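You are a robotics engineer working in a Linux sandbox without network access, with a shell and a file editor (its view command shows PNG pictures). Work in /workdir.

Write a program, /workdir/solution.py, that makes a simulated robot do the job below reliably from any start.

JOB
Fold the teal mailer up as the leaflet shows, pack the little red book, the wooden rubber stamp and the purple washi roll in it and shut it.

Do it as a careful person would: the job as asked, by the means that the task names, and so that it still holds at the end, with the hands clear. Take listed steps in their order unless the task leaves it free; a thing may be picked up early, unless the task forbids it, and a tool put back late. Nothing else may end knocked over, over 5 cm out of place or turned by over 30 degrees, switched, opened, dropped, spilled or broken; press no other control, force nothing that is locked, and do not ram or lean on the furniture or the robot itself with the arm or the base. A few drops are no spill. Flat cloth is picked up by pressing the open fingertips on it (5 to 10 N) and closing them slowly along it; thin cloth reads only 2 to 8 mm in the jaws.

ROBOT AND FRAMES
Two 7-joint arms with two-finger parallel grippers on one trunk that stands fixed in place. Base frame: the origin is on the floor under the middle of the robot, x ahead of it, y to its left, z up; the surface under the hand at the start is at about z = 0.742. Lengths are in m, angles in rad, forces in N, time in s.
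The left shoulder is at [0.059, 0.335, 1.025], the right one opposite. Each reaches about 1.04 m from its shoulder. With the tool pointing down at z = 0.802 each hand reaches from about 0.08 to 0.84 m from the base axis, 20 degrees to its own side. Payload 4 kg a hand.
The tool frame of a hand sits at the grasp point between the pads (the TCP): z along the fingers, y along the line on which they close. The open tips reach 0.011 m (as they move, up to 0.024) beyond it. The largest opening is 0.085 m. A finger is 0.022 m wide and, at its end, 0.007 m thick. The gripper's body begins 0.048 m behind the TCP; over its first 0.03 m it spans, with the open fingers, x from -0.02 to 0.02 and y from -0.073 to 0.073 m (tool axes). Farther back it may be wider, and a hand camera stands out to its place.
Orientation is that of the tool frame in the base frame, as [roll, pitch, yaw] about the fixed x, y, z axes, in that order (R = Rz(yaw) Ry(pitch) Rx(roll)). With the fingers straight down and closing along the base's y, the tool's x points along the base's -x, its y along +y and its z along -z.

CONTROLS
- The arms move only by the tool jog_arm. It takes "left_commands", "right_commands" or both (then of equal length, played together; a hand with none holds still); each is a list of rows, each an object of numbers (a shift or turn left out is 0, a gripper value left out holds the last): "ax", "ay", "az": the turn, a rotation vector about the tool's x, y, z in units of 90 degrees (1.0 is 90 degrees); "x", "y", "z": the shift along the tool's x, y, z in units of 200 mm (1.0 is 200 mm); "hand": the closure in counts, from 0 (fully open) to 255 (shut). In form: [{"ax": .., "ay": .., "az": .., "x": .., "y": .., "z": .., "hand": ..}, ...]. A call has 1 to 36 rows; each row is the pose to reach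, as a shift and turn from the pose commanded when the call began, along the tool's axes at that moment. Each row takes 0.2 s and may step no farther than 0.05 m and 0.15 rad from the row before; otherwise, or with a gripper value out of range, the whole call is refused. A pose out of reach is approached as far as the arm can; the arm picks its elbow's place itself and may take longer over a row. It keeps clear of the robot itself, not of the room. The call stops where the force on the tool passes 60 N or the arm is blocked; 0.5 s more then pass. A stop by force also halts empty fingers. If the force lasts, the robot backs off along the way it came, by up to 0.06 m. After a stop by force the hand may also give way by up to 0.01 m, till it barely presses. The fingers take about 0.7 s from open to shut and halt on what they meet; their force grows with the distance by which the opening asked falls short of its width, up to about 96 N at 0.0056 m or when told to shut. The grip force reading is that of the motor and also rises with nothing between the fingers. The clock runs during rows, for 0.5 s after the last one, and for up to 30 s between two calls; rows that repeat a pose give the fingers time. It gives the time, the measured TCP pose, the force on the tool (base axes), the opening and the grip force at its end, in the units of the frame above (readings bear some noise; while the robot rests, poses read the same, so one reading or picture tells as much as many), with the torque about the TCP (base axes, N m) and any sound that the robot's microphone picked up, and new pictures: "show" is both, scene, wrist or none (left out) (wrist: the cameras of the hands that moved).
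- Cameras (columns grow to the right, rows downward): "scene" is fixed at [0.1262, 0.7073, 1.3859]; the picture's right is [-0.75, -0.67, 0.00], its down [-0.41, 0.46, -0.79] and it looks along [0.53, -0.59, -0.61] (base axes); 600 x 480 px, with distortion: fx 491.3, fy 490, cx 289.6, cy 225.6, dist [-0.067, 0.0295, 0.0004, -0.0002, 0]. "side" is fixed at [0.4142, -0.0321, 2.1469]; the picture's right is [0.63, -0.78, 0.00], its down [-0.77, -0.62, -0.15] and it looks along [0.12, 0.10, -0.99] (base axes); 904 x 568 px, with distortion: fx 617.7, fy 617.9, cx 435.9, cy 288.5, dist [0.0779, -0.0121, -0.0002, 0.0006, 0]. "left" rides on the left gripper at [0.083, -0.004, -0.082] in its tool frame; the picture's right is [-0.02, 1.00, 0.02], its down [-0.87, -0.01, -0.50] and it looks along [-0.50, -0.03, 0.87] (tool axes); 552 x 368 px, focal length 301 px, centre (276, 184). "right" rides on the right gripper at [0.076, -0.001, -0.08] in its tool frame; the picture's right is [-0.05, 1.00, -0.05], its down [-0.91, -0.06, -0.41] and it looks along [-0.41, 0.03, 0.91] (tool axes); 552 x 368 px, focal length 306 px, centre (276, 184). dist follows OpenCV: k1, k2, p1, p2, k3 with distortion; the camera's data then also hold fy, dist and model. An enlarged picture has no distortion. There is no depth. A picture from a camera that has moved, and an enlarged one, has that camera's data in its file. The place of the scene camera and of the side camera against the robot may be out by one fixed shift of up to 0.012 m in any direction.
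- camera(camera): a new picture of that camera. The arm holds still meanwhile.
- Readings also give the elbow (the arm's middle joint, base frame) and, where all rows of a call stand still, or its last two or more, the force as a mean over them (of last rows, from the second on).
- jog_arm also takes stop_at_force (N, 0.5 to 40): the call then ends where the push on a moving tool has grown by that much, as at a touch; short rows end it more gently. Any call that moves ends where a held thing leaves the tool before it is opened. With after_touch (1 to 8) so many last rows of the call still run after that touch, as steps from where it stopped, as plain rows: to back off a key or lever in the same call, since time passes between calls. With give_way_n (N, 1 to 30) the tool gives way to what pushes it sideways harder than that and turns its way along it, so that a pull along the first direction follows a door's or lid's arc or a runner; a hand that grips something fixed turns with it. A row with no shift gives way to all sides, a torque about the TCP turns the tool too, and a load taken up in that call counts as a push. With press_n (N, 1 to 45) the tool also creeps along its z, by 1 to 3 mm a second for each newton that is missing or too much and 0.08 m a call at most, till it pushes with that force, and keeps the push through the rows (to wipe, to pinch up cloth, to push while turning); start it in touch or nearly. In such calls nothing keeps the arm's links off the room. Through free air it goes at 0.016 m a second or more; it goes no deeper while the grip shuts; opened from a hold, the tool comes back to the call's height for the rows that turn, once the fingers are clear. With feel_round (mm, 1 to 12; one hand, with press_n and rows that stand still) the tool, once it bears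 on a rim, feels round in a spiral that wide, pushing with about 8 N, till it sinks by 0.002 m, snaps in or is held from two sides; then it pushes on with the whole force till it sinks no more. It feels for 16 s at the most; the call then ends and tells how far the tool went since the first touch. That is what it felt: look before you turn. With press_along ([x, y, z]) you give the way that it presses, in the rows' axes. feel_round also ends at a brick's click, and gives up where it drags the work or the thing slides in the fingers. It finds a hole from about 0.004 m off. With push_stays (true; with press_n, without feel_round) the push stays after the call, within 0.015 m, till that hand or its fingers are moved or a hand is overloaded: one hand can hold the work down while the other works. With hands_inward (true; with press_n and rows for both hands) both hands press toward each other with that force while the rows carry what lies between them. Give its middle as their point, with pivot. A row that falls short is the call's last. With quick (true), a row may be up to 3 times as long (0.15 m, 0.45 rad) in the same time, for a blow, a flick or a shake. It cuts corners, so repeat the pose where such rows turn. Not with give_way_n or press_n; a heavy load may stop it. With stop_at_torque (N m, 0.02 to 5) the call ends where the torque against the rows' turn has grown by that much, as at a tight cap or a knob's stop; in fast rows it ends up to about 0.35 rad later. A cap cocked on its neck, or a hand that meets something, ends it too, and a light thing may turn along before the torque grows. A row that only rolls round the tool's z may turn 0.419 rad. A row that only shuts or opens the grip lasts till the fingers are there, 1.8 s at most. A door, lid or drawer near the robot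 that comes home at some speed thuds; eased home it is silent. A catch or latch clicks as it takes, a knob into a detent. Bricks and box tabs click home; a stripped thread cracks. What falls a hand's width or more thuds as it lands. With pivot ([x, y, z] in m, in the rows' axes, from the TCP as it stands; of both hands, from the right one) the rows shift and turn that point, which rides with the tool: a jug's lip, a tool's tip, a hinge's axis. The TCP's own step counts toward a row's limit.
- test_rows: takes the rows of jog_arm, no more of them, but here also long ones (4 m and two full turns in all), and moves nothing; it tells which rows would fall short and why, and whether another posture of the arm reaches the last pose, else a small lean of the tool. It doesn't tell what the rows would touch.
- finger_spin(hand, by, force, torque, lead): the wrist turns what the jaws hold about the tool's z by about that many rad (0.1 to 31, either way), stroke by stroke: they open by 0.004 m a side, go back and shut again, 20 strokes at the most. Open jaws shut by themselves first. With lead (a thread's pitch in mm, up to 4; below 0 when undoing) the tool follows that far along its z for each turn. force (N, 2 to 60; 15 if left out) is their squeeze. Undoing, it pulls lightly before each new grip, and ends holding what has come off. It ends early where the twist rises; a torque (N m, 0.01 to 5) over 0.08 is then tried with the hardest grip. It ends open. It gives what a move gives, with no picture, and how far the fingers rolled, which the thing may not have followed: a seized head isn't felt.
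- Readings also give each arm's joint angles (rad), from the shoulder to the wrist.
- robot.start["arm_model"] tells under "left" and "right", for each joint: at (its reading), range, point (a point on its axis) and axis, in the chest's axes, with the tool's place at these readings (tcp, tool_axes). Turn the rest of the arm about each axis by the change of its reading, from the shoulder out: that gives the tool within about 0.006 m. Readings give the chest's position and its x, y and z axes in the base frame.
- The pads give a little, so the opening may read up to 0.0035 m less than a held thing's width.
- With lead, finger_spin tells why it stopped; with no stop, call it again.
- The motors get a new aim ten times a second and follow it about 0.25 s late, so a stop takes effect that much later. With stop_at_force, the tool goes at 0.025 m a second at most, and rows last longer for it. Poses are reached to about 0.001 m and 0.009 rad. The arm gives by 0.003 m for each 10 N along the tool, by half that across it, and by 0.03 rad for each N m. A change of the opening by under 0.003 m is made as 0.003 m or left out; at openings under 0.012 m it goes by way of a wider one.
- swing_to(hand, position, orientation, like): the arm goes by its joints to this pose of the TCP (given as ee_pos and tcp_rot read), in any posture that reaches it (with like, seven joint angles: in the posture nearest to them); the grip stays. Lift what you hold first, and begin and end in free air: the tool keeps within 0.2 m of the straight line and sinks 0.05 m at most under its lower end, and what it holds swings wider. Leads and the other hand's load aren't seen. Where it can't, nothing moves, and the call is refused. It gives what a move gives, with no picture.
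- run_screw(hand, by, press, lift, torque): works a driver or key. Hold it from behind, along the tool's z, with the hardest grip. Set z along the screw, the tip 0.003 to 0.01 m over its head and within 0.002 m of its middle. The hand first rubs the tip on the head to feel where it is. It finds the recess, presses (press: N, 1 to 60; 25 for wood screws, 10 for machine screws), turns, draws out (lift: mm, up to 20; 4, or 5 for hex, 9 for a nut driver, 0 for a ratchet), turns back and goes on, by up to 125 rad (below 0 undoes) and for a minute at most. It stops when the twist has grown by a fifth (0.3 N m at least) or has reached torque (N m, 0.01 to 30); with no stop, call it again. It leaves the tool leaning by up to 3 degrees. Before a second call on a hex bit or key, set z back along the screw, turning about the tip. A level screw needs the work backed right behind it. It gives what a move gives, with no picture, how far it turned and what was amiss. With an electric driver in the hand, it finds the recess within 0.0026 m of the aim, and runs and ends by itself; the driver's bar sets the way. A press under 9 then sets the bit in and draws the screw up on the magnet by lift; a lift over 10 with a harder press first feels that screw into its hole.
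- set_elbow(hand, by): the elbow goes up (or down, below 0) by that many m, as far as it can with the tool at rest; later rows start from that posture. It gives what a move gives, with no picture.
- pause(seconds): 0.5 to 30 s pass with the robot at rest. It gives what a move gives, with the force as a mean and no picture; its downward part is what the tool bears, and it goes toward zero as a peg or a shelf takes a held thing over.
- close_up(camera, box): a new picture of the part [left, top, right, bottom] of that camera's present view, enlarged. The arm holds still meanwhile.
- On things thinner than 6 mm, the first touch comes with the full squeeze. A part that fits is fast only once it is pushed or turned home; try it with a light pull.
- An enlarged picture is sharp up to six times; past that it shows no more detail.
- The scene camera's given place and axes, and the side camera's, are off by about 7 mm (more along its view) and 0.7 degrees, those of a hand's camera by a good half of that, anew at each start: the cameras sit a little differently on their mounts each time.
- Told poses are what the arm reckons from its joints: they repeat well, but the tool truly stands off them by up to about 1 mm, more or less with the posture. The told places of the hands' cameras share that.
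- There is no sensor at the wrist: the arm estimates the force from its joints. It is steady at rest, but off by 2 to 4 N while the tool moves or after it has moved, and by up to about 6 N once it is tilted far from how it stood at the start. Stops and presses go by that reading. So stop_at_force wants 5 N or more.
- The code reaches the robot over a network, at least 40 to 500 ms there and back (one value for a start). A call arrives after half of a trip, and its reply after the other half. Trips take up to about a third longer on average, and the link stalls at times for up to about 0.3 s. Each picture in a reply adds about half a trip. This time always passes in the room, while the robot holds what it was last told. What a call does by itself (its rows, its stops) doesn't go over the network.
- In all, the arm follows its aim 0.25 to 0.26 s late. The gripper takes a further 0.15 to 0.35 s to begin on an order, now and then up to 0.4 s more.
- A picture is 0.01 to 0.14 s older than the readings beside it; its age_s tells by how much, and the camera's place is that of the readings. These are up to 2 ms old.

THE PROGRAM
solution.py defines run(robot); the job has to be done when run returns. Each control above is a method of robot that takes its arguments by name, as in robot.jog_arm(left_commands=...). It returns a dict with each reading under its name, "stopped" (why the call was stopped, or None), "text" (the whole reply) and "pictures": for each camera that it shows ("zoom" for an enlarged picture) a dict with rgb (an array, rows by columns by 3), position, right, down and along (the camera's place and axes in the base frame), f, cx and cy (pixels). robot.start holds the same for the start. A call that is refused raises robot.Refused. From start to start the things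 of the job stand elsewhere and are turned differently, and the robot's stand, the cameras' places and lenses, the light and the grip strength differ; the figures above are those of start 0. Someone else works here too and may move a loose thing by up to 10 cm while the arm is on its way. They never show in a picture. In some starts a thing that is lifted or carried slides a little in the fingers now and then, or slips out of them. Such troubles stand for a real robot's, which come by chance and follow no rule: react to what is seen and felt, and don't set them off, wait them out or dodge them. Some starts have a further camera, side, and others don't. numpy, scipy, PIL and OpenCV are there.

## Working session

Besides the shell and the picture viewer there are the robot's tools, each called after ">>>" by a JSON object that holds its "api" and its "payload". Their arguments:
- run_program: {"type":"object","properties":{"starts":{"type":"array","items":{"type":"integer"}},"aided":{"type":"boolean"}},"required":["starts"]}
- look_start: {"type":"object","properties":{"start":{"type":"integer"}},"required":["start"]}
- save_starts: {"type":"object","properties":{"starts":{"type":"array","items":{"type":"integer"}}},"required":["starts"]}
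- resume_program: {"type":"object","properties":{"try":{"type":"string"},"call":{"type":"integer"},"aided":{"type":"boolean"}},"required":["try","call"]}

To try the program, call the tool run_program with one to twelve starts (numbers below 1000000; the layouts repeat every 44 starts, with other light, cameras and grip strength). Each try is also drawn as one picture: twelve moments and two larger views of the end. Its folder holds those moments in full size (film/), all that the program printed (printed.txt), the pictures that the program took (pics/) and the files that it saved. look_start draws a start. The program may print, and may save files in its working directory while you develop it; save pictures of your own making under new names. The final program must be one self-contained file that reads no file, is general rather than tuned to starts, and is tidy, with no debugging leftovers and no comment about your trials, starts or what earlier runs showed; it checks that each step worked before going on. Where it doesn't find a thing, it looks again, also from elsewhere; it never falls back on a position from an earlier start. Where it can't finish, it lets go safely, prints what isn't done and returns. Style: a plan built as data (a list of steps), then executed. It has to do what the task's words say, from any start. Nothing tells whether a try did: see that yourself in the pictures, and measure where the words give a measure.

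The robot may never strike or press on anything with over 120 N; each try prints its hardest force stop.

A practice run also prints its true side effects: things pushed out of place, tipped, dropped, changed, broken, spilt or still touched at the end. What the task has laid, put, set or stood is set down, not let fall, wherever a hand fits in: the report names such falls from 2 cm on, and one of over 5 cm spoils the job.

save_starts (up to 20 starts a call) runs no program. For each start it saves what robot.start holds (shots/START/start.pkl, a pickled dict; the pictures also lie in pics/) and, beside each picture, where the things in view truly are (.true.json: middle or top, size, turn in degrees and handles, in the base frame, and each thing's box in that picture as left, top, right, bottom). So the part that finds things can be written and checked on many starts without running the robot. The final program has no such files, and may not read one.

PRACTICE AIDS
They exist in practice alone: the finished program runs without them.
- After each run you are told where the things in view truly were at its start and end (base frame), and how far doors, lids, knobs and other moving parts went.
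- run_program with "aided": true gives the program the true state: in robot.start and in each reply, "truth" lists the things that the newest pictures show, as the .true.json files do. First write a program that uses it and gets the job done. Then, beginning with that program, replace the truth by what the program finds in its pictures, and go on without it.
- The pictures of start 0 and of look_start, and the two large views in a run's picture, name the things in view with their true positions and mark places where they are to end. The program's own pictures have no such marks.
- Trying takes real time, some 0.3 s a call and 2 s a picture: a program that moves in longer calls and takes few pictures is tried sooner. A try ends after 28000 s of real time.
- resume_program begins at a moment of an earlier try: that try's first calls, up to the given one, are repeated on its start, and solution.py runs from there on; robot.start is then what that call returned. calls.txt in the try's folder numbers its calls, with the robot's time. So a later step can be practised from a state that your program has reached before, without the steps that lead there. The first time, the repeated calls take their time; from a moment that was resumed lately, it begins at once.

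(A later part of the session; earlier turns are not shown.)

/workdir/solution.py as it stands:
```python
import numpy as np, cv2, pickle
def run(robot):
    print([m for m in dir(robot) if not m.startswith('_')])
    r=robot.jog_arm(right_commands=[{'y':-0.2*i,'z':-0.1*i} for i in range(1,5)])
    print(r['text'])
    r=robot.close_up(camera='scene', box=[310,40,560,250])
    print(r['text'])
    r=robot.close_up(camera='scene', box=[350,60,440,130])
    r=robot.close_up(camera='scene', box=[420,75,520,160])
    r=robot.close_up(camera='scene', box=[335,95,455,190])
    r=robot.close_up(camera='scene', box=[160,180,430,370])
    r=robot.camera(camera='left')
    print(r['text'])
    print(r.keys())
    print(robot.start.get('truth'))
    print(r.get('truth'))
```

>>> {"api": "run_program", "payload": {"starts": [10], "aided": true}}

```text
start 10: the program ran to its end; ended at 5 s after 7 calls; force stops 0; side effects: none; picture: runs/002_start10/film.png
truly, at the start (base frame, m): teal mailer middle [0.549, 0.338, 0.745], turned -120.0 degrees; little red book middle [0.617, -0.069, 0.757], turned 22.0 degrees; teal mailer inside top [0.553, 0.336, 0.747], turned -120.0 degrees; wooden rubber stamp middle [0.54, -0.074, 0.758], turned -66.0 degrees; purple washi roll middle [0.43, -0.046, 0.758], turned -7.0 degrees; order board middle [0.533, -0.063, 0.751], turned -89.0 degrees; folded red t-shirt middle [0.732, -0.263, 0.774]; teal mailer right front ear middle [0.407, 0.279, 0.745], turned to -0.0 degrees (shut 90.0, open 0.0); teal mailer front wall middle [0.467, 0.385, 0.745], turned to 0.0 degrees (shut 90.0, open 0.0); folded red t-shirt middle [0.736, -0.255, 0.754]; teal mailer right outer wall middle [0.482, 0.221, 0.745], turned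 to -0.0 degrees (shut 90.0, open 0.0); teal mailer right wall top middle [0.462, 0.186, 0.745], turned to 0.0 degrees (shut 90.0, open 0.0); teal mailer right inner wall middle [0.443, 0.152, 0.745], turned to 0.0 degrees (shut 90.0, open 0.0); teal mailer left front ear middle [0.528, 0.49, 0.745], turned to -0.0 degrees (shut 90.0, open 0.0); teal mailer right back ear middle [0.571, 0.186, 0.745], turned to 0.0 degrees (shut 90.0, open 0.0); teal mailer back wall middle [0.632, 0.29, 0.745], turned to -0.0 degrees (shut 90.0, open 0.0)
truly, at the end (base frame, m): teal mailer middle [0.549, 0.338, 0.745], turned -120.0 degrees; little red book middle [0.617, -0.069, 0.757], turned 22.0 degrees; teal mailer inside top [0.553, 0.336, 0.747], turned -120.0 degrees; wooden rubber stamp middle [0.54, -0.074, 0.758], turned -66.0 degrees; purple washi roll middle [0.43, -0.046, 0.758], turned -7.0 degrees; teal mailer right front ear middle [0.407, 0.279, 0.745], turned to -0.0 degrees (shut 90.0, open 0.0); teal mailer front wall middle [0.467, 0.385, 0.745], turned to 0.0 degrees (shut 90.0, open 0.0); teal mailer right outer wall middle [0.482, 0.221, 0.745], turned to -0.0 degrees (shut 90.0, open 0.0); teal mailer right wall top middle [0.462, 0.186, 0.745], turned to 0.0 degrees (shut 90.0, open 0.0); folded red t-shirt middle [0.732, -0.263, 0.774]; teal mailer right inner wall middle [0.443, 0.152, 0.745], turned to 0.0 degrees (shut 90.0, open 0.0); teal mailer left front ear middle [0.528, 0.49, 0.745], turned to -0.0 degrees (shut 90.0, open 0.0); teal mailer right back ear middle [0.571, 0.186, 0.745], turned to 0.0 degrees (shut 90.0, open 0.0); teal mailer back wall middle [0.632, 0.29, 0.745], turned to -0.0 degrees (shut 90.0, open 0.0); folded red t-shirt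 middle [0.736, -0.255, 0.754]; teal mailer left outer wall middle [0.617, 0.455, 0.745], turned to -0.0 degrees (shut 90.0, open 0.0)
truly, parts that move: teal mailer right front ear turns from 90 (shut) to 0 (open) degrees: -0 at the start, -0 to -0 on the way, -0 at the end; teal mailer front wall turns from 90 (shut) to 0 (open) degrees: 0 at the start, 0 to 0 on the way, 0 at the end; teal mailer right outer wall turns from 90 (shut) to 0 (open) degrees: -0 at the start, -0 to -0 on the way, -0 at the end; teal mailer right wall top turns from 90 (shut) to 0 (open) degrees: 0 at the start, 0 to 0 on the way, 0 at the end; teal mailer right inner wall turns from 90 (shut) to 0 (open) degrees: 0 at the start, 0 to 0 on the way, 0 at the end; teal mailer left front ear turns from 90 (shut) to 0 (open) degrees: -0 at the start, -0 to -0 on the way, -0 at the end; teal mailer right back ear turns from 90 (shut) to 0 (open) degrees: 0 at the start, 0 to 0 on the way, 0 at the end; teal mailer back wall turns from 90 (shut) to 0 (open) degrees: -0 at the start, -0 to -0 on the way, -0 at the end
': 'wooden rubber stamp', 'centre': [0.54, -0.074, 0.758], 'size': [0.048, 0.042, 0.017], 'yaw': -66.0, 'tilt': 0, 'foot_top_z': [0.75, 0.767]}, {'name': 'purple washi roll', 'centre': [0.43, -0.046, 0.758], 'size': [0.045, 0.045, 0.017], 'yaw': -7.0, 'tilt': 0, 'foot_top_z': [0.75, 0.767]}, {'name': 'teal mailer right front ear', 'centre': [0.407, 0.279, 0.745], 'handles': [[0.4, 0.26, 0.745]], 'moves': 'turns', 'axis': [-0.87, 0.5, 0.0], 'pivot': [0.419, 0.303, 0.745], 'now': -0.0, 'shut_open': [90.0, 0.0]}, {'name': 'teal mailer front wall', 'centre': [0.467, 0.385, 0.745], 'moves': 'turns', 'axis': [0.5, 0.87, 0.0], 'pivot': [0.498, 0.367, 0.745], 'now': 0.0, 'shut_open': [90.0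, 0.0]}, {'name': 'teal mailer right outer wall', 'centre': [0.482, 0.221, 0.745], 'moves': 'turns', 'axis': [-0.87, 0.5, 0.0], 'pivot': [0.5, 0.252, 0.745], 'now': -0.0, 'shut_open': [90.0, 0.0]}, {'name': 'teal mailer right wall top', 'centre': [0.462, 0.186, 0.745], 'moves': 'turns', 'axis': [-0.87, 0.5, 0.0], 'pivot': [0.464, 0.189, 0.745], 'now': 0.0, 'shut_open': [90.0, 0.0]}, {'name': 'folded red t-shirt', 'centre': [0.732, -0.263, 0.774], 'corners': [[0.603, -0.234, 0.774], [0.647, -0.366, 0.773], [0.845, -0.323, 0.779], [0.787, -0.148, 0.781]], 'top_z': 0.785}, {'name': 'teal mailer right inner wall', 'centre': [0.443, 0.152, 0.745], 'handles': [[0.429, 0.127, 0.745]], 'moves': 'turns', 'axis': [-0.87, 0.5, 0.0], 'pivot': [0.461, 0.183, 0.745], 'now': 0.0, 'shut_open': [90.0, 0.0]}, {'name': 'teal mailer left front ear', 'centre': [0.528, 0.49, 0.745], 'handles': [[0.542, 0.506, 0.745]], 'moves': 'turns', 'axis': [0.87, -0.5, 0.0], 'pivot': [0.513, 0.468, 0.745], 'now': -0.0, 'shut_open': [90.0, 0.0]}, {'name': 'teal mailer right back ear', 'centre': [0.571, 0.186, 0.745], 'handles': [[0.557, 0.17, 0.745]], 'moves': 'turns', 'axis': [-0.87, 0.5, 0.0], 'pivot': [0.586, 0.207, 0.745], 'now': 0.0, 'shut_open': [90.0, 0.0]}, {'name': 'teal mailer back wall', 'centre': [0.632, 0.29, 0.745], 'moves': 'turns', 'axis': [-0.5, -0.87, 0.0], 'pivot': [0.6, 0.308, 0.745], 'now': -0.0, 'shut_open': [90.0, 0.0]}, {'name': 'folded red t-shirt', 'centre': [0.736, -0.255, 0.754], 'corners': [[0.61, -0.221, 0.757], [0.647, -0.353, 0.755], [0.845, -0.32, 0.76], [0.795, -0.143, 0.761]], 'top_z': 0.764}, {'name': 'teal mailer left outer wall', 'centre': [0.617, 0.455, 0.745], 'moves': 'turns', 'axis': [0.87, -0.5, 0.0], 'pivot': [0.598, 0.423, 0.745], 'now': -0.0, 'shut_open': [90.0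, 0.0]}]
```

```bash
cd /workdir; ls runs runs/*/ runs/002*/pics; cat runs/002*/calls.txt; cut -c1-400 runs/002*/printed.txt | head -70
```

```text
runs:
002_start10

runs/002_start10/:
calls.txt
film
film.png
pics
printed.txt
solution.py

runs/002_start10/pics:
000_left.json
000_left.png
000_right.json
000_right.png
000_scene.json
000_scene.png
000_side.json
000_side.png
002_zoom.json
002_zoom.png
003_zoom.json
003_zoom.png
004_zoom.json
004_zoom.png
005_zoom.json
005_zoom.png
006_zoom.json
006_zoom.png
007_left.json
007_left.png
1 2.2 s jog_arm
2 2.5 s close_up
3 3.0 s close_up
4 3.4 s close_up
5 3.9 s close_up
6 4.4 s close_up
7 4.8 s camera
['Refused', 'start']
clock: 2.2
left_ee_pos: [0.4326, 0.329, 1.0873]
left_tcp_rot: [-3.141, 0.002, -3.142]
left_wrist_force: [-0.7, -1.2, 0.8]
left_wrist_torque: [0.2, -0.12, 0.05]
left_gripper_width: 0.0851
left_gripper_force: 0.1
left_joint angles: [2.101, -0.602, 1.435, 1.593, 0.597, 1.627, 2.484]
left_elbow: [0.1871, 0.5252, 1.375]
right_ee_pos: [0.5274, -0.2919, 1.0963]
right_tcp_rot: [3.141, 0.0, 3.141]
right_wrist_force: [-1.8, 1.3, -0.1]
right_wrist_torque: [-0.13, -0.24, 0.09]
right_gripper_width: 0.0851
right_gripper_force: 0.2
right_joint angles: [-0.323, 0.456, -0.684, 1.21, 0.283, 1.569, 2.833]
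right_elbow: [0.2301, -0.3939, 1.4039]
right joints allow a turn about the tool's z of: [6.283, -0.698]
chest position: [-0.0001, -0.0001, 1.0247]
chest axes: [[1.0, 0.0, 0.0], [0.0, 1.0, 0.0], [0.0, 0.0, 1.0]]
2.21 times; it has an f, cx and cy of its own
taken
dict_keys(['stopped', 'text', 'taken', 'truth', 'pictures'])
[{'name': 'teal mailer', 'centre': [0.549, 0.338, 0.745], 'size': [0.196, 0.118, 0.003], 'yaw': -120.0, 'tilt': 0, 'foot_top_z': [0.744, 0.747]}, {'name': 'little red book', 'centre': [0.617, -0.069, 0.757], 'size': [0.075, 0.055, 0.015], 'yaw': 22.0, 'tilt': 0, 'foot_top_z': [0.75, 0.765]}, {'name': 'teal mailer inside', 'top': [0.553, 0.336, 0.747], 'size': [0.152, 0.091], 'yaw': -120.0}, {'name
[{'name': 'teal mailer', 'centre': [0.549, 0.338, 0.745], 'size': [0.196, 0.118, 0.003], 'yaw': -120.0, 'tilt': 0, 'foot_top_z': [0.744, 0.747]}, {'name': 'little red book', 'centre': [0.617, -0.069, 0.757], 'size': [0.075, 0.055, 0.015], 'yaw': 22.0, 'tilt': 0, 'foot_top_z': [0.75, 0.765]}, {'name': 'teal mailer inside', 'top': [0.553, 0.336, 0.747], 'size': [0.152, 0.091], 'yaw': -120.0}, {'name
```

```bash
cd /workdir; python3 -c "
import cv2,numpy as np
ims=[cv2.imread(f'runs/002_start10/pics/00{i}_zoom.png') for i in (2,3,4,5)]
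print([i.shape for i in ims])
ims=[cv2.resize(i,(900,720),interpolation=cv2.INTER_CUBIC) for i in ims]
cv2.imwrite('/tmp/a.png',np.vstack([np.hstack(ims[:2]),np.hstack(ims[2:])]))
"
```

```text
[(479, 600, 3), (479, 600, 3), (479, 600, 3), (479, 600, 3)]
```

View /tmp/a.png

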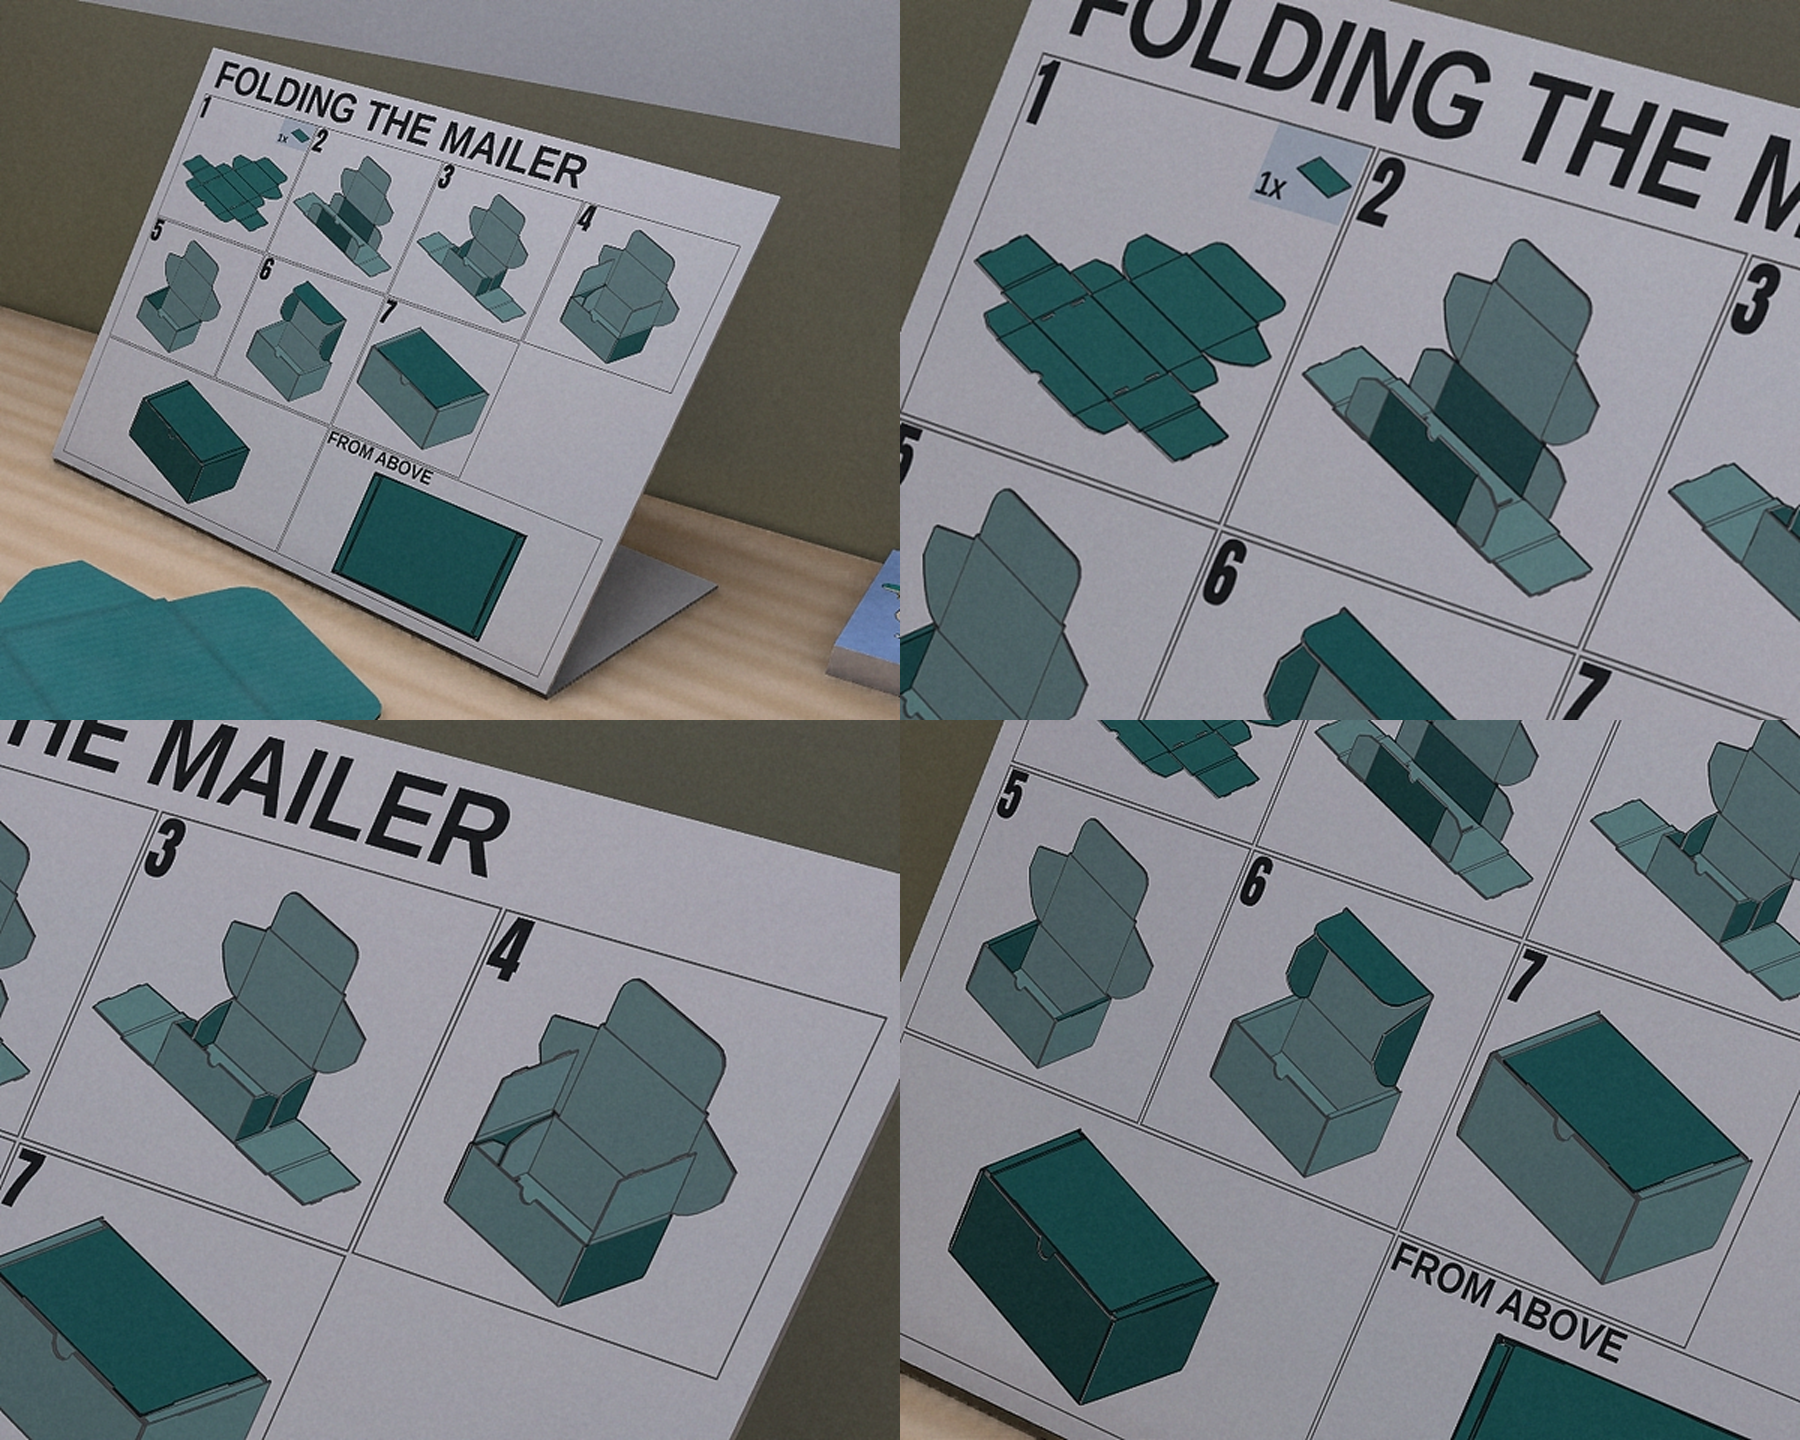

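View /workdir/runs/002_start10/pics/006_zoom.png

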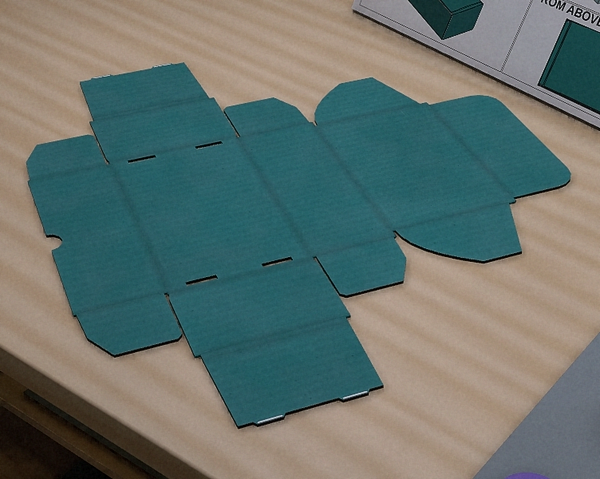

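```bash
cd /workdir; python3 -m pip list 2>/dev/null | head -40; which gcc g++ cc; cat > /tmp/g.py <<'E'
import cv2, numpy as np, json, glob, pickle, collections
acc=collections.defaultdict(list)
for i in range(20):
    T={}
    for f in glob.glob(f'shots/{i}/pics/*.true.json'):
        for t in json.load(open(f))['things']: T[t['name']]=t
    c=np.array(T['teal mailer']['centre']); yaw=np.radians(T['teal mailer']['yaw']+90)
    # refine yaw
    for it in range(2):
        u=np.array([np.cos(yaw),np.sin(yaw),0]); v=np.array([-u[1],u[0],0])
        A=[];b=[]
        for n,t in T.items():
            if 'pivot' not in t or 'mailer' not in n: continue
            for k in ('centre','pivot'):
                d=np.array(t[k])-c
                if any(s in n for s in('outer','inner','top')): A.append([1,0,-d@v]); b.append(d@u)
                elif n.endswith(('back wall','front wall','lid','flap')): A.append([0,1,d@u]); b.append(d@v)
        A+= [[1,0,0],[0,1,0]]; b+=[0,0]
        x=np.linalg.lstsq(np.array(A),np.array(b),rcond=None)[0]
        c=c+x[0]*u+x[1]*v; yaw+=x[2]
    for n,t in T.items():
        if 'mailer' not in n: continue
        for k in ('centre','pivot','handles'):
            if k in t:
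                d=np.array(t[k]).reshape(-1,3)[0]-c
                acc[n,k].append([d@u,d@v,d[2]])
    o=[(n,t['centre'],t.get('size'),t.get('yaw')) for n,t in T.items() if not any(s in n for s in ('teal','little red','stamp','washi','t-shirt'))]
    print(i,np.round(c,4),round(np.degrees(yaw),2),o)
for k in sorted(acc): print(k,len(acc[k]),np.round(np.mean(acc[k],0)*1000,1),np.round(np.std(acc[k],0)*1000,1))
E
python3 /tmp/g.py
```

```text
0 [0.4892 0.172  0.743 ] 7.61 []
1 [0.3601 0.2288 0.746 ] -3.86 [('order board', [0.536, -0.122, 0.751], [0.123, 0.289, 0.014], -84.0)]
2 [0.4187 0.3564 0.742 ] 42.8 [('order board', [0.568, -0.068, 0.747], [0.125, 0.298, 0.013], -87.0)]
3 [0.447  0.2995 0.739 ] -25.43 [('order board', [0.491, -0.119, 0.744], [0.128, 0.26, 0.013], -88.0)]
4 [0.4987 0.2027 0.739 ] -25.64 [('order board', [0.454, -0.226, 0.745], [0.131, 0.286, 0.014], -92.0)]
5 [0.3938 0.298  0.747 ] -20.0 [('order board', [0.445, -0.152, 0.752], [0.12, 0.265, 0.014], -93.0)]
6 [0.4877 0.2255 0.735 ] -0.43 [('order board', [0.553, -0.229, 0.74], [0.124, 0.27, 0.014], -94.0)]
7 [0.4116 0.2135 0.746 ] 13.12 [('order board', [0.439, -0.217, 0.752], [0.132, 0.291, 0.015], -94.0)]
8 [0.394  0.2169 0.737 ] 9.12 [('order board', [0.563, -0.173, 0.743], [0.127, 0.261, 0.013], -87.0)]
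9 [0.4201 0.2737 0.744 ] 28.87 [('order board', [0.457, -0.151, 0.749], [0.128, 0.297, 0.014], -85.0)]
10 [0.5492 0.3375 0.745 ] -29.85 [('order board', [0.533, -0.063, 0.751], [0.128, 0.288, 0.014], -89.0)]
11 [0.4361 0.2555 0.737 ] 31.94 [('order board', [0.452, -0.217, 0.742], [0.118, 0.303, 0.014], -88.0)]
12 [0.4988 0.2751 0.742 ] 36.18 [('order board', [0.48, -0.196, 0.747], [0.134, 0.269, 0.014], -97.0)]
13 [0.49   0.2162 0.737 ] -3.95 [('order board', [0.546, -0.199, 0.743], [0.127, 0.259, 0.014], -91.0)]
14 [0.5018 0.1977 0.75  ] 15.25 [('order board', [0.504, -0.238, 0.756], [0.126, 0.277, 0.015], -87.0)]
15 [0.433 0.219 0.745] -23.28 [('order board', [0.409, -0.196, 0.751], [0.13, 0.274, 0.015], -89.0)]
16 [0.4965 0.2245 0.745 ] -5.17 [('order board', [0.565, -0.174, 0.75], [0.116, 0.267, 0.013], -80.0)]
17 [0.3419 0.2466 0.737 ] -8.58 [('order board', [0.407, -0.154, 0.742], [0.129, 0.272, 0.014], -88.0)]
18 [0.5754 0.2029 0.75  ] -23.72 [('order board', [0.587, -0.19, 0.756], [0.132, 0.265, 0.015], -94.0)]
19 [0.4467 0.1972 0.748 ] -10.73 [('order board', [0.432, -0.212, 0.754], [0.118, 0.279, 0.014], -93.0)]
('teal mailer', 'centre') 20 [0.1 0.  0. ] [0.3 0.3 0. ]
('teal mailer back wall', 'centre') 20 [95.8 -0.   0. ] [0.3 0.2 0. ]
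('teal mailer back wall', 'pivot') 20 [59.1  0.   0. ] [0.3 0.2 0. ]
('teal mailer front wall', 'centre') 16 [-95.2   0.    0. ] [0.3 0.2 0. ]
('teal mailer front wall', 'pivot') 16 [-58.9  -0.    0. ] [0.3 0.2 0. ]
('teal mailer left back ear', 'centre') 15 [ 94.1 121.3   0. ] [0.3 0.3 0. ]
('teal mailer left back ear', 'handles') 15 [ 90.4 141.9   0. ] [0.2 0.4 0. ]
('teal mailer left back ear', 'pivot') 15 [96.2 94.9  0. ] [0.3 0.3 0. ]
('teal mailer left front ear', 'centre') 12 [-94.3 121.4   0. ] [0.3 0.2 0. ]
('teal mailer left front ear', 'handles') 12 [-90.2 141.9   0. ] [0.4 0.3 0. ]
('teal mailer left front ear', 'pivot') 12 [-96.4  95.    0. ] [0.3 0.4 0. ]
('teal mailer left inner wall', 'centre') 3 [-1.00e-01  2.14e+02  0.00e+00] [0.4 0.4 0. ]
('teal mailer left inner wall', 'handles') 3 [-2.000e-01  2.422e+02  0.000e+00] [0.2 0.4 0. ]
('teal mailer left inner wall', 'pivot') 3 [-1.000e-01  1.778e+02  0.000e+00] [0.3 0.4 0. ]
('teal mailer left lid wing', 'centre') 7 [189.5 114.1   0. ] [0.1 0.3 0. ]
('teal mailer left lid wing', 'handles') 7 [200.4 142.9   0. ] [0.3 0.2 0. ]
('teal mailer left lid wing', 'pivot') 7 [187.9  87.    0. ] [0.4 0.3 0. ]
('teal mailer left outer wall', 'centre') 17 [ -0.  134.9   0. ] [0.2 0.3 0. ]
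('teal mailer left outer wall', 'pivot') 17 [-0.  98.2  0. ] [0.3 0.3 0. ]
('teal mailer left wall top', 'centre') 12 [ -0.  174.7   0. ] [0.2 0.3 0. ]
('teal mailer left wall top', 'pivot') 12 [1.000e-01 1.713e+02 0.000e+00] [0.3 0.2 0. ]
('teal mailer lid', 'centre') 11 [ 1.895e+02 -1.000e-01  0.000e+00] [0.1 0.2 0. ]
('teal mailer lid', 'pivot') 11 [1.319e+02 1.000e-01 0.000e+00] [0.3 0.3 0. ]
('teal mailer right back ear', 'centre') 18 [  94.3 -121.4    0. ] [0.3 0.4 0. ]
('teal mailer right back ear', 'handles') 18 [  90.3 -141.8    0. ] [0.3 0.3 0. ]
('teal mailer right back ear', 'pivot') 18 [ 96.3 -94.9   0. ] [0.3 0.3 0. ]
('teal mailer right front ear', 'centre') 12 [ -93.9 -121.4    0. ] [0.3 0.3 0. ]
('teal mailer right front ear', 'handles') 12 [ -90.3 -141.9    0. ] [0.3 0.3 0. ]
('teal mailer right front ear', 'pivot') 12 [-96.3 -94.9   0. ] [0.4 0.3 0. ]
('teal mailer right inner wall', 'centre') 10 [-1.000e-01 -2.141e+02  0.000e+00] [0.1 0.3 0. ]
('teal mailer right inner wall', 'handles') 10 [ 1.000e-01 -2.423e+02  0.000e+00] [0.3 0.3 0. ]
('teal mailer right inner wall', 'pivot') 10 [  -0.  -178.2    0. ] [0.3 0.3 0. ]
('teal mailer right lid wing', 'centre') 5 [ 189.2 -114.4    0. ] [0.3 0.4 0. ]
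('teal mailer right lid wing', 'handles') 5 [ 200.4 -143.1    0. ] [0.3 0.2 0. ]
('teal mailer right lid wing', 'pivot') 5 [187.8 -87.1   0. ] [0.4 0.3 0. ]
('teal mailer right outer wall', 'centre') 15 [   0. -135.    0.] [0.3 0.4 0. ]
('teal mailer right outer wall', 'pivot') 15 [ -0.  -98.2   0. ] [0.3 0.3 0. ]
('teal mailer right wall top', 'centre') 10 [  -0.  -174.8    0. ] [0.2 0.3 0. ]
('teal mailer right wall top', 'pivot') 10 [   0.3 -171.2    0. ] [0.2 0.2 0. ]
('teal mailer tuck flap', 'centre') 3 [2.796e+02 1.000e-01 0.000e+00] [0.3 0.1 0. ]
('teal mailer tuck flap', 'handles') 3 [304.7   0.    0. ] [0.1 0.3 0. ]
('teal mailer tuck flap', 'pivot') 3 [ 2.467e+02 -1.000e-01  0.000e+00] [0.2 0.2 0. ]which: no gcc in (/usr/local/sbin:/usr/local/bin:/usr/sbin:/usr/bin:/sbin:/bin)
which: no g++ in (/usr/local/sbin:/usr/local/bin:/usr/sbin:/usr/bin:/sbin:/bin)
which: no cc in (/usr/local/sbin:/usr/local/bin:/usr/sbin:/usr/bin:/sbin:/bin)
```

```bash
mkdir -p /workdir/dev; cd /workdir; cat > dev/lib.py <<'E'
import numpy as np, cv2, pickle
from scipy.spatial.transform import Rotation as Rot
np.set_printoptions(precision=4, suppress=True, linewidth=160)
HANDS=('left','right')
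def unit(v):
    v=np.asarray(v,float); return v/np.linalg.norm(v)
def turn(axis,deg):
    return Rot.from_rotvec(unit(axis)*np.radians(deg)).as_matrix()
def axes(z,x):
    z=unit(z); x=np.asarray(x,float); x=unit(x-z*(x@z))
    return np.column_stack([x,np.cross(z,x),z])
X,Y,Z=np.eye(3)
class Rig:
    def __init__(s,robot):
        s.robot=robot; s.last=robot.start; s.p={}; s.R={}; s.g={}; s.T={}
        if 'left_ee_pos' not in s.last: s.last=robot.pause(seconds=0.5)
        for h in HANDS:
            s.sync(h); s.g[h]=None
        s.note(robot.start)
        s.o=np.zeros(3); s.B=np.eye(3)
    def note(s,r):
        if 'left_ee_pos' in r: s.last=r
        s.fresh=[]
        for t in r.get('truth') or []:
            n=t['name'].replace('teal mailer ',''); s.T[n]=t; s.fresh.append(n)
        return r
    def meas(s,h):
        return np.array(s.last[h+'_ee_pos']),Rot.from_euler('xyz',s.last[h+'_tcp_rot']).as_matrix()
    def sync(s,h):
        s.p[h],s.R[h]=s.meas(h)
    def W(s,p): return s.o+s.B@(np.asarray(p,float)/1000)
    def L(s,p): return s.B.T@(np.asarray(p,float)-s.o)*1000
    def at(s,h): return s.L(s.meas(h)[0])
    def cmd(s,h): return s.L(s.p[h]), s.B.T@s.R[h]
    def force(s,h): return s.B.T@np.array(s.last[h+'_wrist_force'])
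    def go(s,left=None,right=None,step=30,astep=0.14,hold=0,**kw):
        """waypoints (p mm, R, counts) in the work frame; lists of equal length run together"""
        ways={h:w for h,w in (('left',left),('right',right)) if w is not None}
        ways={h:([w] if isinstance(w,tuple) else w) for h,w in ways.items()}
        n=max(len(w) for w in ways.values())
        cur={h:(s.p[h],s.R[h],s.g[h]) for h in ways}; rows={h:[] for h in ways}
        for i in range(n):
            nxt={}; k=1
            for h,w in ways.items():
                t=tuple(w[min(i,len(w)-1)])+(None,None)
                p=cur[h][0] if t[0] is None else s.W(t[0]); R=cur[h][1] if t[1] is None else s.B@t[1]; g=cur[h][2] if t[2] is None else t[2]
                rv=Rot.from_matrix(cur[h][1].T@R).as_rotvec()
                nxt[h]=(p,R,g,rv)
                k=max(k,int(np.ceil(np.linalg.norm(p-cur[h][0])*1000/step-1e-6)),int(np.ceil(np.linalg.norm(rv)/astep-1e-6)))
            for h,(p,R,g,rv) in nxt.items():
                p0,R0,g0=cur[h]
                for j in range(1,k+1):
                    f=j/k
                    rows[h].append((p0+(p-p0)*f,R0@Rot.from_rotvec(rv*f).as_matrix(),g if g0 is None else g0+(g-g0)*f))
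                cur[h]=(p,R,g)
        for h in rows: rows[h]+= [rows[h][-1]]*hold
        N=len(next(iter(rows.values())))
        for a in range(0,N,36):
            args={}
            for h in rows:
                out=[]
                for p,R,g in rows[h][a:a+36]:
                    d=s.R[h].T@(p-s.p[h])/0.2; rv=Rot.from_matrix(s.R[h].T@R).as_rotvec()/(np.pi/2)
                    row=dict(zip(('x','y','z','ax','ay','az'),map(float,(*d,*rv))))
                    if g is not None: row['hand']=float(np.clip(g,0,255))
                    out.append(row)
                args[h+'_commands']=out
            r=s.note(s.robot.jog_arm(**args,**kw))
            for h in rows: s.p[h],s.R[h],s.g[h]=rows[h][a:a+36][-1]
            s.extra(r)
            if r['stopped']:
                for h in rows: s.sync(h)
                break
        return r
    def extra(s,r):
        for l in r['text'].split('\n'):
            if not l.startswith(('clock','left_','right_','chest')) and 'joints allow' not in l: print('   !',r.get('clock'),l[:300])
    def swing(s,h,p,R,like=None):
        kw={} if like is None else {'like':list(map(float,like))}
        r=s.note(s.robot.swing_to(hand=h,position=s.W(p).tolist(),orientation=Rot.from_matrix(s.B@R).as_euler('xyz').tolist(),**kw))
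        s.p[h],s.R[h]=s.W(p),s.B@R; s.extra(r)
        return r
    def say(s,tag,hands=HANDS):
        for h in hands:
            print(f"{tag} t={s.last['clock']} {h[0]} at",np.round(s.at(h),1),'err',np.round(s.at(h)-s.cmd(h)[0],1),'F',np.round(s.force(h),1),'w',s.last[h+'_gripper_width'],s.last[h+'_gripper_force'],'q',np.round(s.last[h+'_joint angles'],2))
    def frame_from_truth(s):
        T=s.T; c=np.array(T['teal mailer']['centre']); 
        ref={'back wall':(59,0),'front wall':(-59,0),'left outer wall':(0,98.2),'right outer wall':(0,-98.2)}
        yaw=np.radians(T['teal mailer']['yaw']+90)
        num=den=0
        for n,(u,v) in ref.items():
            if n in s.fresh:
                d=np.array(T[n]['pivot'])-c; w=u*u+v*v
                e=(np.arctan2(d[1],d[0])-np.arctan2(v,u)-yaw+np.pi)%(2*np.pi)-np.pi
                num+=w*e; den+=w
        if den: yaw+=np.clip(num/den,-0.009,0.009)*0.7
        s.o=np.array([c[0],c[1],(T['teal mailer']['foot_top_z'][0]+T['teal mailer']['foot_top_z'][1]+c[2])/3-0.0015]); s.B=turn(Z,np.degrees(yaw))
    def zoom(s,cam,p,half,base=None):
        pic=base or s.robot.start['pictures'].get(cam) or s.cams[cam]
        u,v=project(pic,s.W(p)[None])[0]; d=(s.W(p)-np.array(pic['position']))@np.array(pic['along'])
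        r=half/1000*pic['f']/d; H,Wd=pic['rgb'].shape[:2]
        return s.note(s.robot.close_up(camera=cam,box=[int(max(0,u-r*Wd/H)),int(max(0,v-r)),int(min(Wd,u+r*Wd/H)),int(min(H,v+r))]))
    def angles(s,tag=''):
        m=s.T['teal mailer']
        print('  ANG',tag,{''.join(w[0] for w in n.split()):s.T[n]['now'] for n in sorted(s.fresh) if 'now' in s.T[n]},'box',np.round(s.L(m['centre'])),m['yaw'],m['tilt'])
def project(pic,P):
    d=np.asarray(P,float)-np.array(pic['position'])
    z=d@np.array(pic['along']); x=d@np.array(pic['right'])/z; y=d@np.array(pic['down'])/z
    if pic.get('dist') is not None:
        k1,k2,p1,p2,k3=pic['dist']; r2=x*x+y*y; k=1+k1*r2+k2*r2**2+k3*r2**3
        x,y=x*k+2*p1*x*y+p2*(r2+2*x*x),y*k+p1*(r2+2*y*y)+2*p2*x*y
    return np.stack([pic['cx']+pic['f']*x,pic['cy']+pic.get('fy',pic['f'])*y],-1)
E
cat > dev/b <<'E'
#!/bin/bash
cd /workdir; cat dev/lib.py "$@" > solution.py; python3 -m py_compile solution.py
E
chmod +x dev/b
cat > dev/e1.py <<'E'
def run(robot):
    g=Rig(robot); g.frame_from_truth(); print(g.o)
    for c in (0,30,60,90,120,150,180,200,215,230,240,245,250,255,240,230,0):
        g.go(right=(None,None,c),hold=3); print(c,g.last['right_gripper_width'],g.last['right_gripper_force'],g.last['clock'])
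    D=axes(-Z,-X)
    g.go(left=([180,0,330],turn(Y,28)@D)); g.say('over')
    r=g.note(robot.camera(camera='left'))
    for b in ([0,0,276,184],[276,0,552,184],[0,184,276,368],[276,184,552,368],[138,92,414,276]):
        robot.close_up(camera='left',box=b)
    g.go(left=([60,200,110],turn(Y,28)@D)); g.say('tabs')
    r=g.note(robot.camera(camera='left'))
    g.zoom('left',[25,245,3],22,r['pictures']['left'])
    g.zoom('left',[25,92,3],22,r['pictures']['left'])
    g.go(left=([0,50,200],D,0),right=([0,-330,330],axes(Y+0.2*Z,Z) if 0 else axes(Y-0.45*X,-X))); g.say('look')
    robot.camera(camera='right')
    g.go(left=(None,axes(-Z,Y),0)); g.say('turned')
    robot.camera(camera='right')
    g.go(left=(None,None,255),hold=4)
    robot.camera(camera='right')
E
dev/b dev/e1.py
```

```text
(no output)
```

>>> {"api": "run_program", "payload": {"starts": [16], "aided": true}}

```text
start 16: the program ran to its end; ended at 58 s after 34 calls; force stops 0; side effects: none; picture: runs/003_start16/film.png
truly, at the start (base frame, m): teal mailer middle [0.496, 0.224, 0.745], turned -95.0 degrees; little red book middle [0.649, -0.167, 0.757], turned -172.0 degrees; teal mailer inside top [0.5, 0.224, 0.746], turned -95.0 degrees; wooden rubber stamp middle [0.567, -0.193, 0.758], turned 50.0 degrees; purple washi roll middle [0.487, -0.179, 0.758], turned -75.0 degrees; order board middle [0.565, -0.174, 0.75], turned -80.0 degrees; teal mailer front wall middle [0.402, 0.233, 0.745], turned to 0.0 degrees (shut 90.0, open 0.0); teal mailer back wall middle [0.592, 0.216, 0.745], turned to -0.0 degrees (shut 90.0, open 0.0); teal mailer left outer wall middle [0.509, 0.359, 0.745], turned to -0.0 degrees (shut 90.0, open 0.0); teal mailer left front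 ear middle [0.414, 0.354, 0.745], turned to -0.0 degrees (shut 90.0, open 0.0); teal mailer right outer wall middle [0.484, 0.09, 0.745], turned to -0.0 degrees (shut 90.0, open 0.0); teal mailer left back ear middle [0.601, 0.337, 0.745], turned to 0.0 degrees (shut 90.0, open 0.0); teal mailer right front ear middle [0.392, 0.112, 0.745], turned to -0.0 degrees (shut 90.0, open 0.0); teal mailer right back ear middle [0.579, 0.095, 0.745], turned to 0.0 degrees (shut 90.0, open 0.0); teal mailer left wall top middle [0.512, 0.399, 0.745], turned to 0.0 degrees (shut 90.0, open 0.0); folded red t-shirt middle [0.673, -0.367, 0.773]
truly, at the end (base frame, m): teal mailer middle [0.496, 0.224, 0.745], turned -95.0 degrees; little red book middle [0.649, -0.167, 0.757], turned -172.0 degrees; teal mailer inside top [0.5, 0.224, 0.746], turned -95.0 degrees; wooden rubber stamp middle [0.567, -0.193, 0.758], turned 50.0 degrees; purple washi roll middle [0.487, -0.179, 0.758], turned -75.0 degrees; teal mailer front wall middle [0.402, 0.233, 0.745], turned to 0.0 degrees (shut 90.0, open 0.0); teal mailer left front ear middle [0.414, 0.354, 0.745], turned to -0.0 degrees (shut 90.0, open 0.0); teal mailer left outer wall middle [0.509, 0.359, 0.745], turned to -0.0 degrees (shut 90.0, open 0.0); teal mailer left wall top middle [0.512, 0.399, 0.745], turned to 0.0 degrees (shut 90.0, open 0.0); teal mailer back wall middle [0.592, 0.216, 0.745], turned to -0.0 degrees (shut 90.0, open 0.0); teal mailer left back ear middle [0.601, 0.337, 0.745], turned to 0.0 degrees (shut 90.0, open 0.0); teal mailer left inner wall middle [0.516, 0.438, 0.745], turned to 0.0 degrees (shut 90.0, open 0.0); teal mailer right front ear middle [0.392, 0.112, 0.745], turned to -0.0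 degrees (shut 90.0, open 0.0); teal mailer right outer wall middle [0.484, 0.09, 0.745], turned to -0.0 degrees (shut 90.0, open 0.0); teal mailer right back ear middle [0.579, 0.095, 0.745], turned to 0.0 degrees (shut 90.0, open 0.0); teal mailer right wall top middle [0.481, 0.05, 0.745], turned to 0.0 degrees (shut 90.0, open 0.0)
truly, parts that move: teal mailer front wall turns from 90 (shut) to 0 (open) degrees: 0 at the start, 0 to 0 on the way, 0 at the end; teal mailer back wall turns from 90 (shut) to 0 (open) degrees: -0 at the start, -0 to -0 on the way, -0 at the end; teal mailer left outer wall turns from 90 (shut) to 0 (open) degrees: -0 at the start, -0 to -0 on the way, -0 at the end; teal mailer left front ear turns from 90 (shut) to 0 (open) degrees: -0 at the start, -0 to -0 on the way, -0 at the end; teal mailer right outer wall turns from 90 (shut) to 0 (open) degrees: -0 at the start, -0 to -0 on the way, -0 at the end; teal mailer left back ear turns from 90 (shut) to 0 (open) degrees: 0 at the start, 0 to 0 on the way, 0 at the end; teal mailer right front ear turns from 90 (shut) to 0 (open) degrees: -0 at the start, -0 to -0 on the way, -0 at the end; teal mailer right back ear turns from 90 (shut) to 0 (open) degrees: 0 at the start, 0 to 0 on the way, 0 at the end
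[0.496  0.224  0.7432]
0 0.0851 0.0 1.6
30 0.0752 0.1 3.6
60 0.0654 0.1 5.8
90 0.0551 0.0 7.8
120 0.0452 0.1 9.8
150 0.0353 0.2 11.9
180 0.0251 0.0 14.0
200 0.0182 0.3 15.9
215 0.0133 0.1 17.9
230 0.0087 0.1 20.0
240 0.0057 0.1 22.3
245 0.003 0.2 24.5
250 0.0027 0.1 26.3
255 0.0 73.9 28.1
240 0.0061 0.1 30.2
230 0.008 0.3 31.9
0 0.0851 0.1 34.4
   ! 37.1 left hand out of reach, approached as far as the arm can: row 5 (row 5: joint 6 at its end (1 is at the shoulder); short by 0.023 m and 0.07 rad)
over t=37.1 l at [103.9   4.2 302. ] err [-76.1   4.2 -28. ] F [-0.   0.4  0.5] w 0.0851 0.0 q [ 0.08  0.93 -0.45  0.48  0.29  2.05  2.88]
over t=37.1 r at [  41.5 -437.2  240.4] err [0.1 0.1 0. ] F [0.2 0.1 0.2] w 0.0851 0.0 q [-0.28  0.54 -0.85  1.54  0.41  1.25  2.52]
tabs t=43.8 l at [ 22.9 201.9  63.1] err [-37.1   1.9 -46.9] F [ 0.9  0.3 -0.2] w 0.0851 0.0 q [-0.47  0.98 -0.62  1.33  0.54  1.31  2.96]
tabs t=43.8 r at [  41.5 -437.2  240.4] err [0.1 0.1 0. ] F [ 0.4  0.4 -0.2] w 0.0851 0.2 q [-0.28  0.54 -0.85  1.54  0.41  1.25  2.52]
look t=49.1 l at [-48.3  49.2 139.4] err [-48.3  -0.8 -60.6] F [1.1 0.7 0.1] w 0.0851 0.0 q [-0.4   0.42 -0.72  2.1   0.59  0.6   2.48]
look t=49.1 r at [   0.4 -330.   330.1] err [ 0.4 -0.   0.1] F [-1.   0.   1.4] w 0.0851 0.0 q [-0.73  1.67 -1.83  1.58  0.24  1.1   2.85]
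   ! 53.6 left hand out of reach, approached as far as the arm can: row 12 (row 12: joint 6, 7 at its end (1 is at the shoulder); short by 0.002 m and 0.14 rad)
turned t=53.6 l at [-49.3  48.3 138.5] err [-49.3  -1.7 -61.5] F [-0.4  0.2 -0.4] w 0.0851 0.1 q [-0.52  1.56 -2.14  2.1   1.47  2.05  3.06]
turned t=53.6 r at [   0.5 -330.2  329.9] err [ 0.5 -0.2 -0.1] F [-0.4 -0.2  1.4] w 0.0851 0.1 q [-0.73  1.67 -1.82  1.58  0.24  1.1   2.86]
```

```bash
cd /workdir; cat > dev/mont.py <<'E'
#!/usr/bin/env python3
import sys,cv2,numpy as np,glob,os
# usage: mont.py cols width files...   -> /tmp/a.png
cols=int(sys.argv[1]); w=int(sys.argv[2]); fs=sys.argv[3:]
ims=[]
for f in fs:
    im=cv2.imread(f); im=cv2.resize(im,(w,int(w*im.shape[0]/im.shape[1])),interpolation=cv2.INTER_AREA if w<im.shape[1] else cv2.INTER_CUBIC)
    m=np.percentile(im,97); im=(np.clip(im/max(m,1),0,1)**0.75*255).astype(np.uint8)
    cv2.putText(im,os.path.basename(f)[:-4],(4,16),0,0.55,(0,0,255),2); ims.append(im)
h=max(i.shape[0] for i in ims); ims=[np.pad(i,((0,h-i.shape[0]),(0,0),(0,0))) for i in ims]
while len(ims)%cols: ims.append(ims[0]*0)
cv2.imwrite('/tmp/a.png',np.vstack([np.hstack(ims[i:i+cols]) for i in range(0,len(ims),cols)]))
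E
chmod +x dev/mont.py; ls runs/003*/pics/*.png; dev/mont.py 3 600 $(ls runs/003*/pics/*.png | grep -v 000_)
```

```text
runs/003_start16/pics/000_left.png
runs/003_start16/pics/000_right.png
runs/003_start16/pics/000_scene.png
runs/003_start16/pics/000_side.png
runs/003_start16/pics/025_left.png
runs/003_start16/pics/026_zoom.png
runs/003_start16/pics/027_zoom.png
runs/003_start16/pics/028_zoom.png
runs/003_start16/pics/029_zoom.png
runs/003_start16/pics/030_zoom.png
runs/003_start16/pics/033_left.png
runs/003_start16/pics/034_zoom.png
runs/003_start16/pics/035_zoom.png
runs/003_start16/pics/038_right.png
runs/003_start16/pics/040_right.png
runs/003_start16/pics/043_right.png
```

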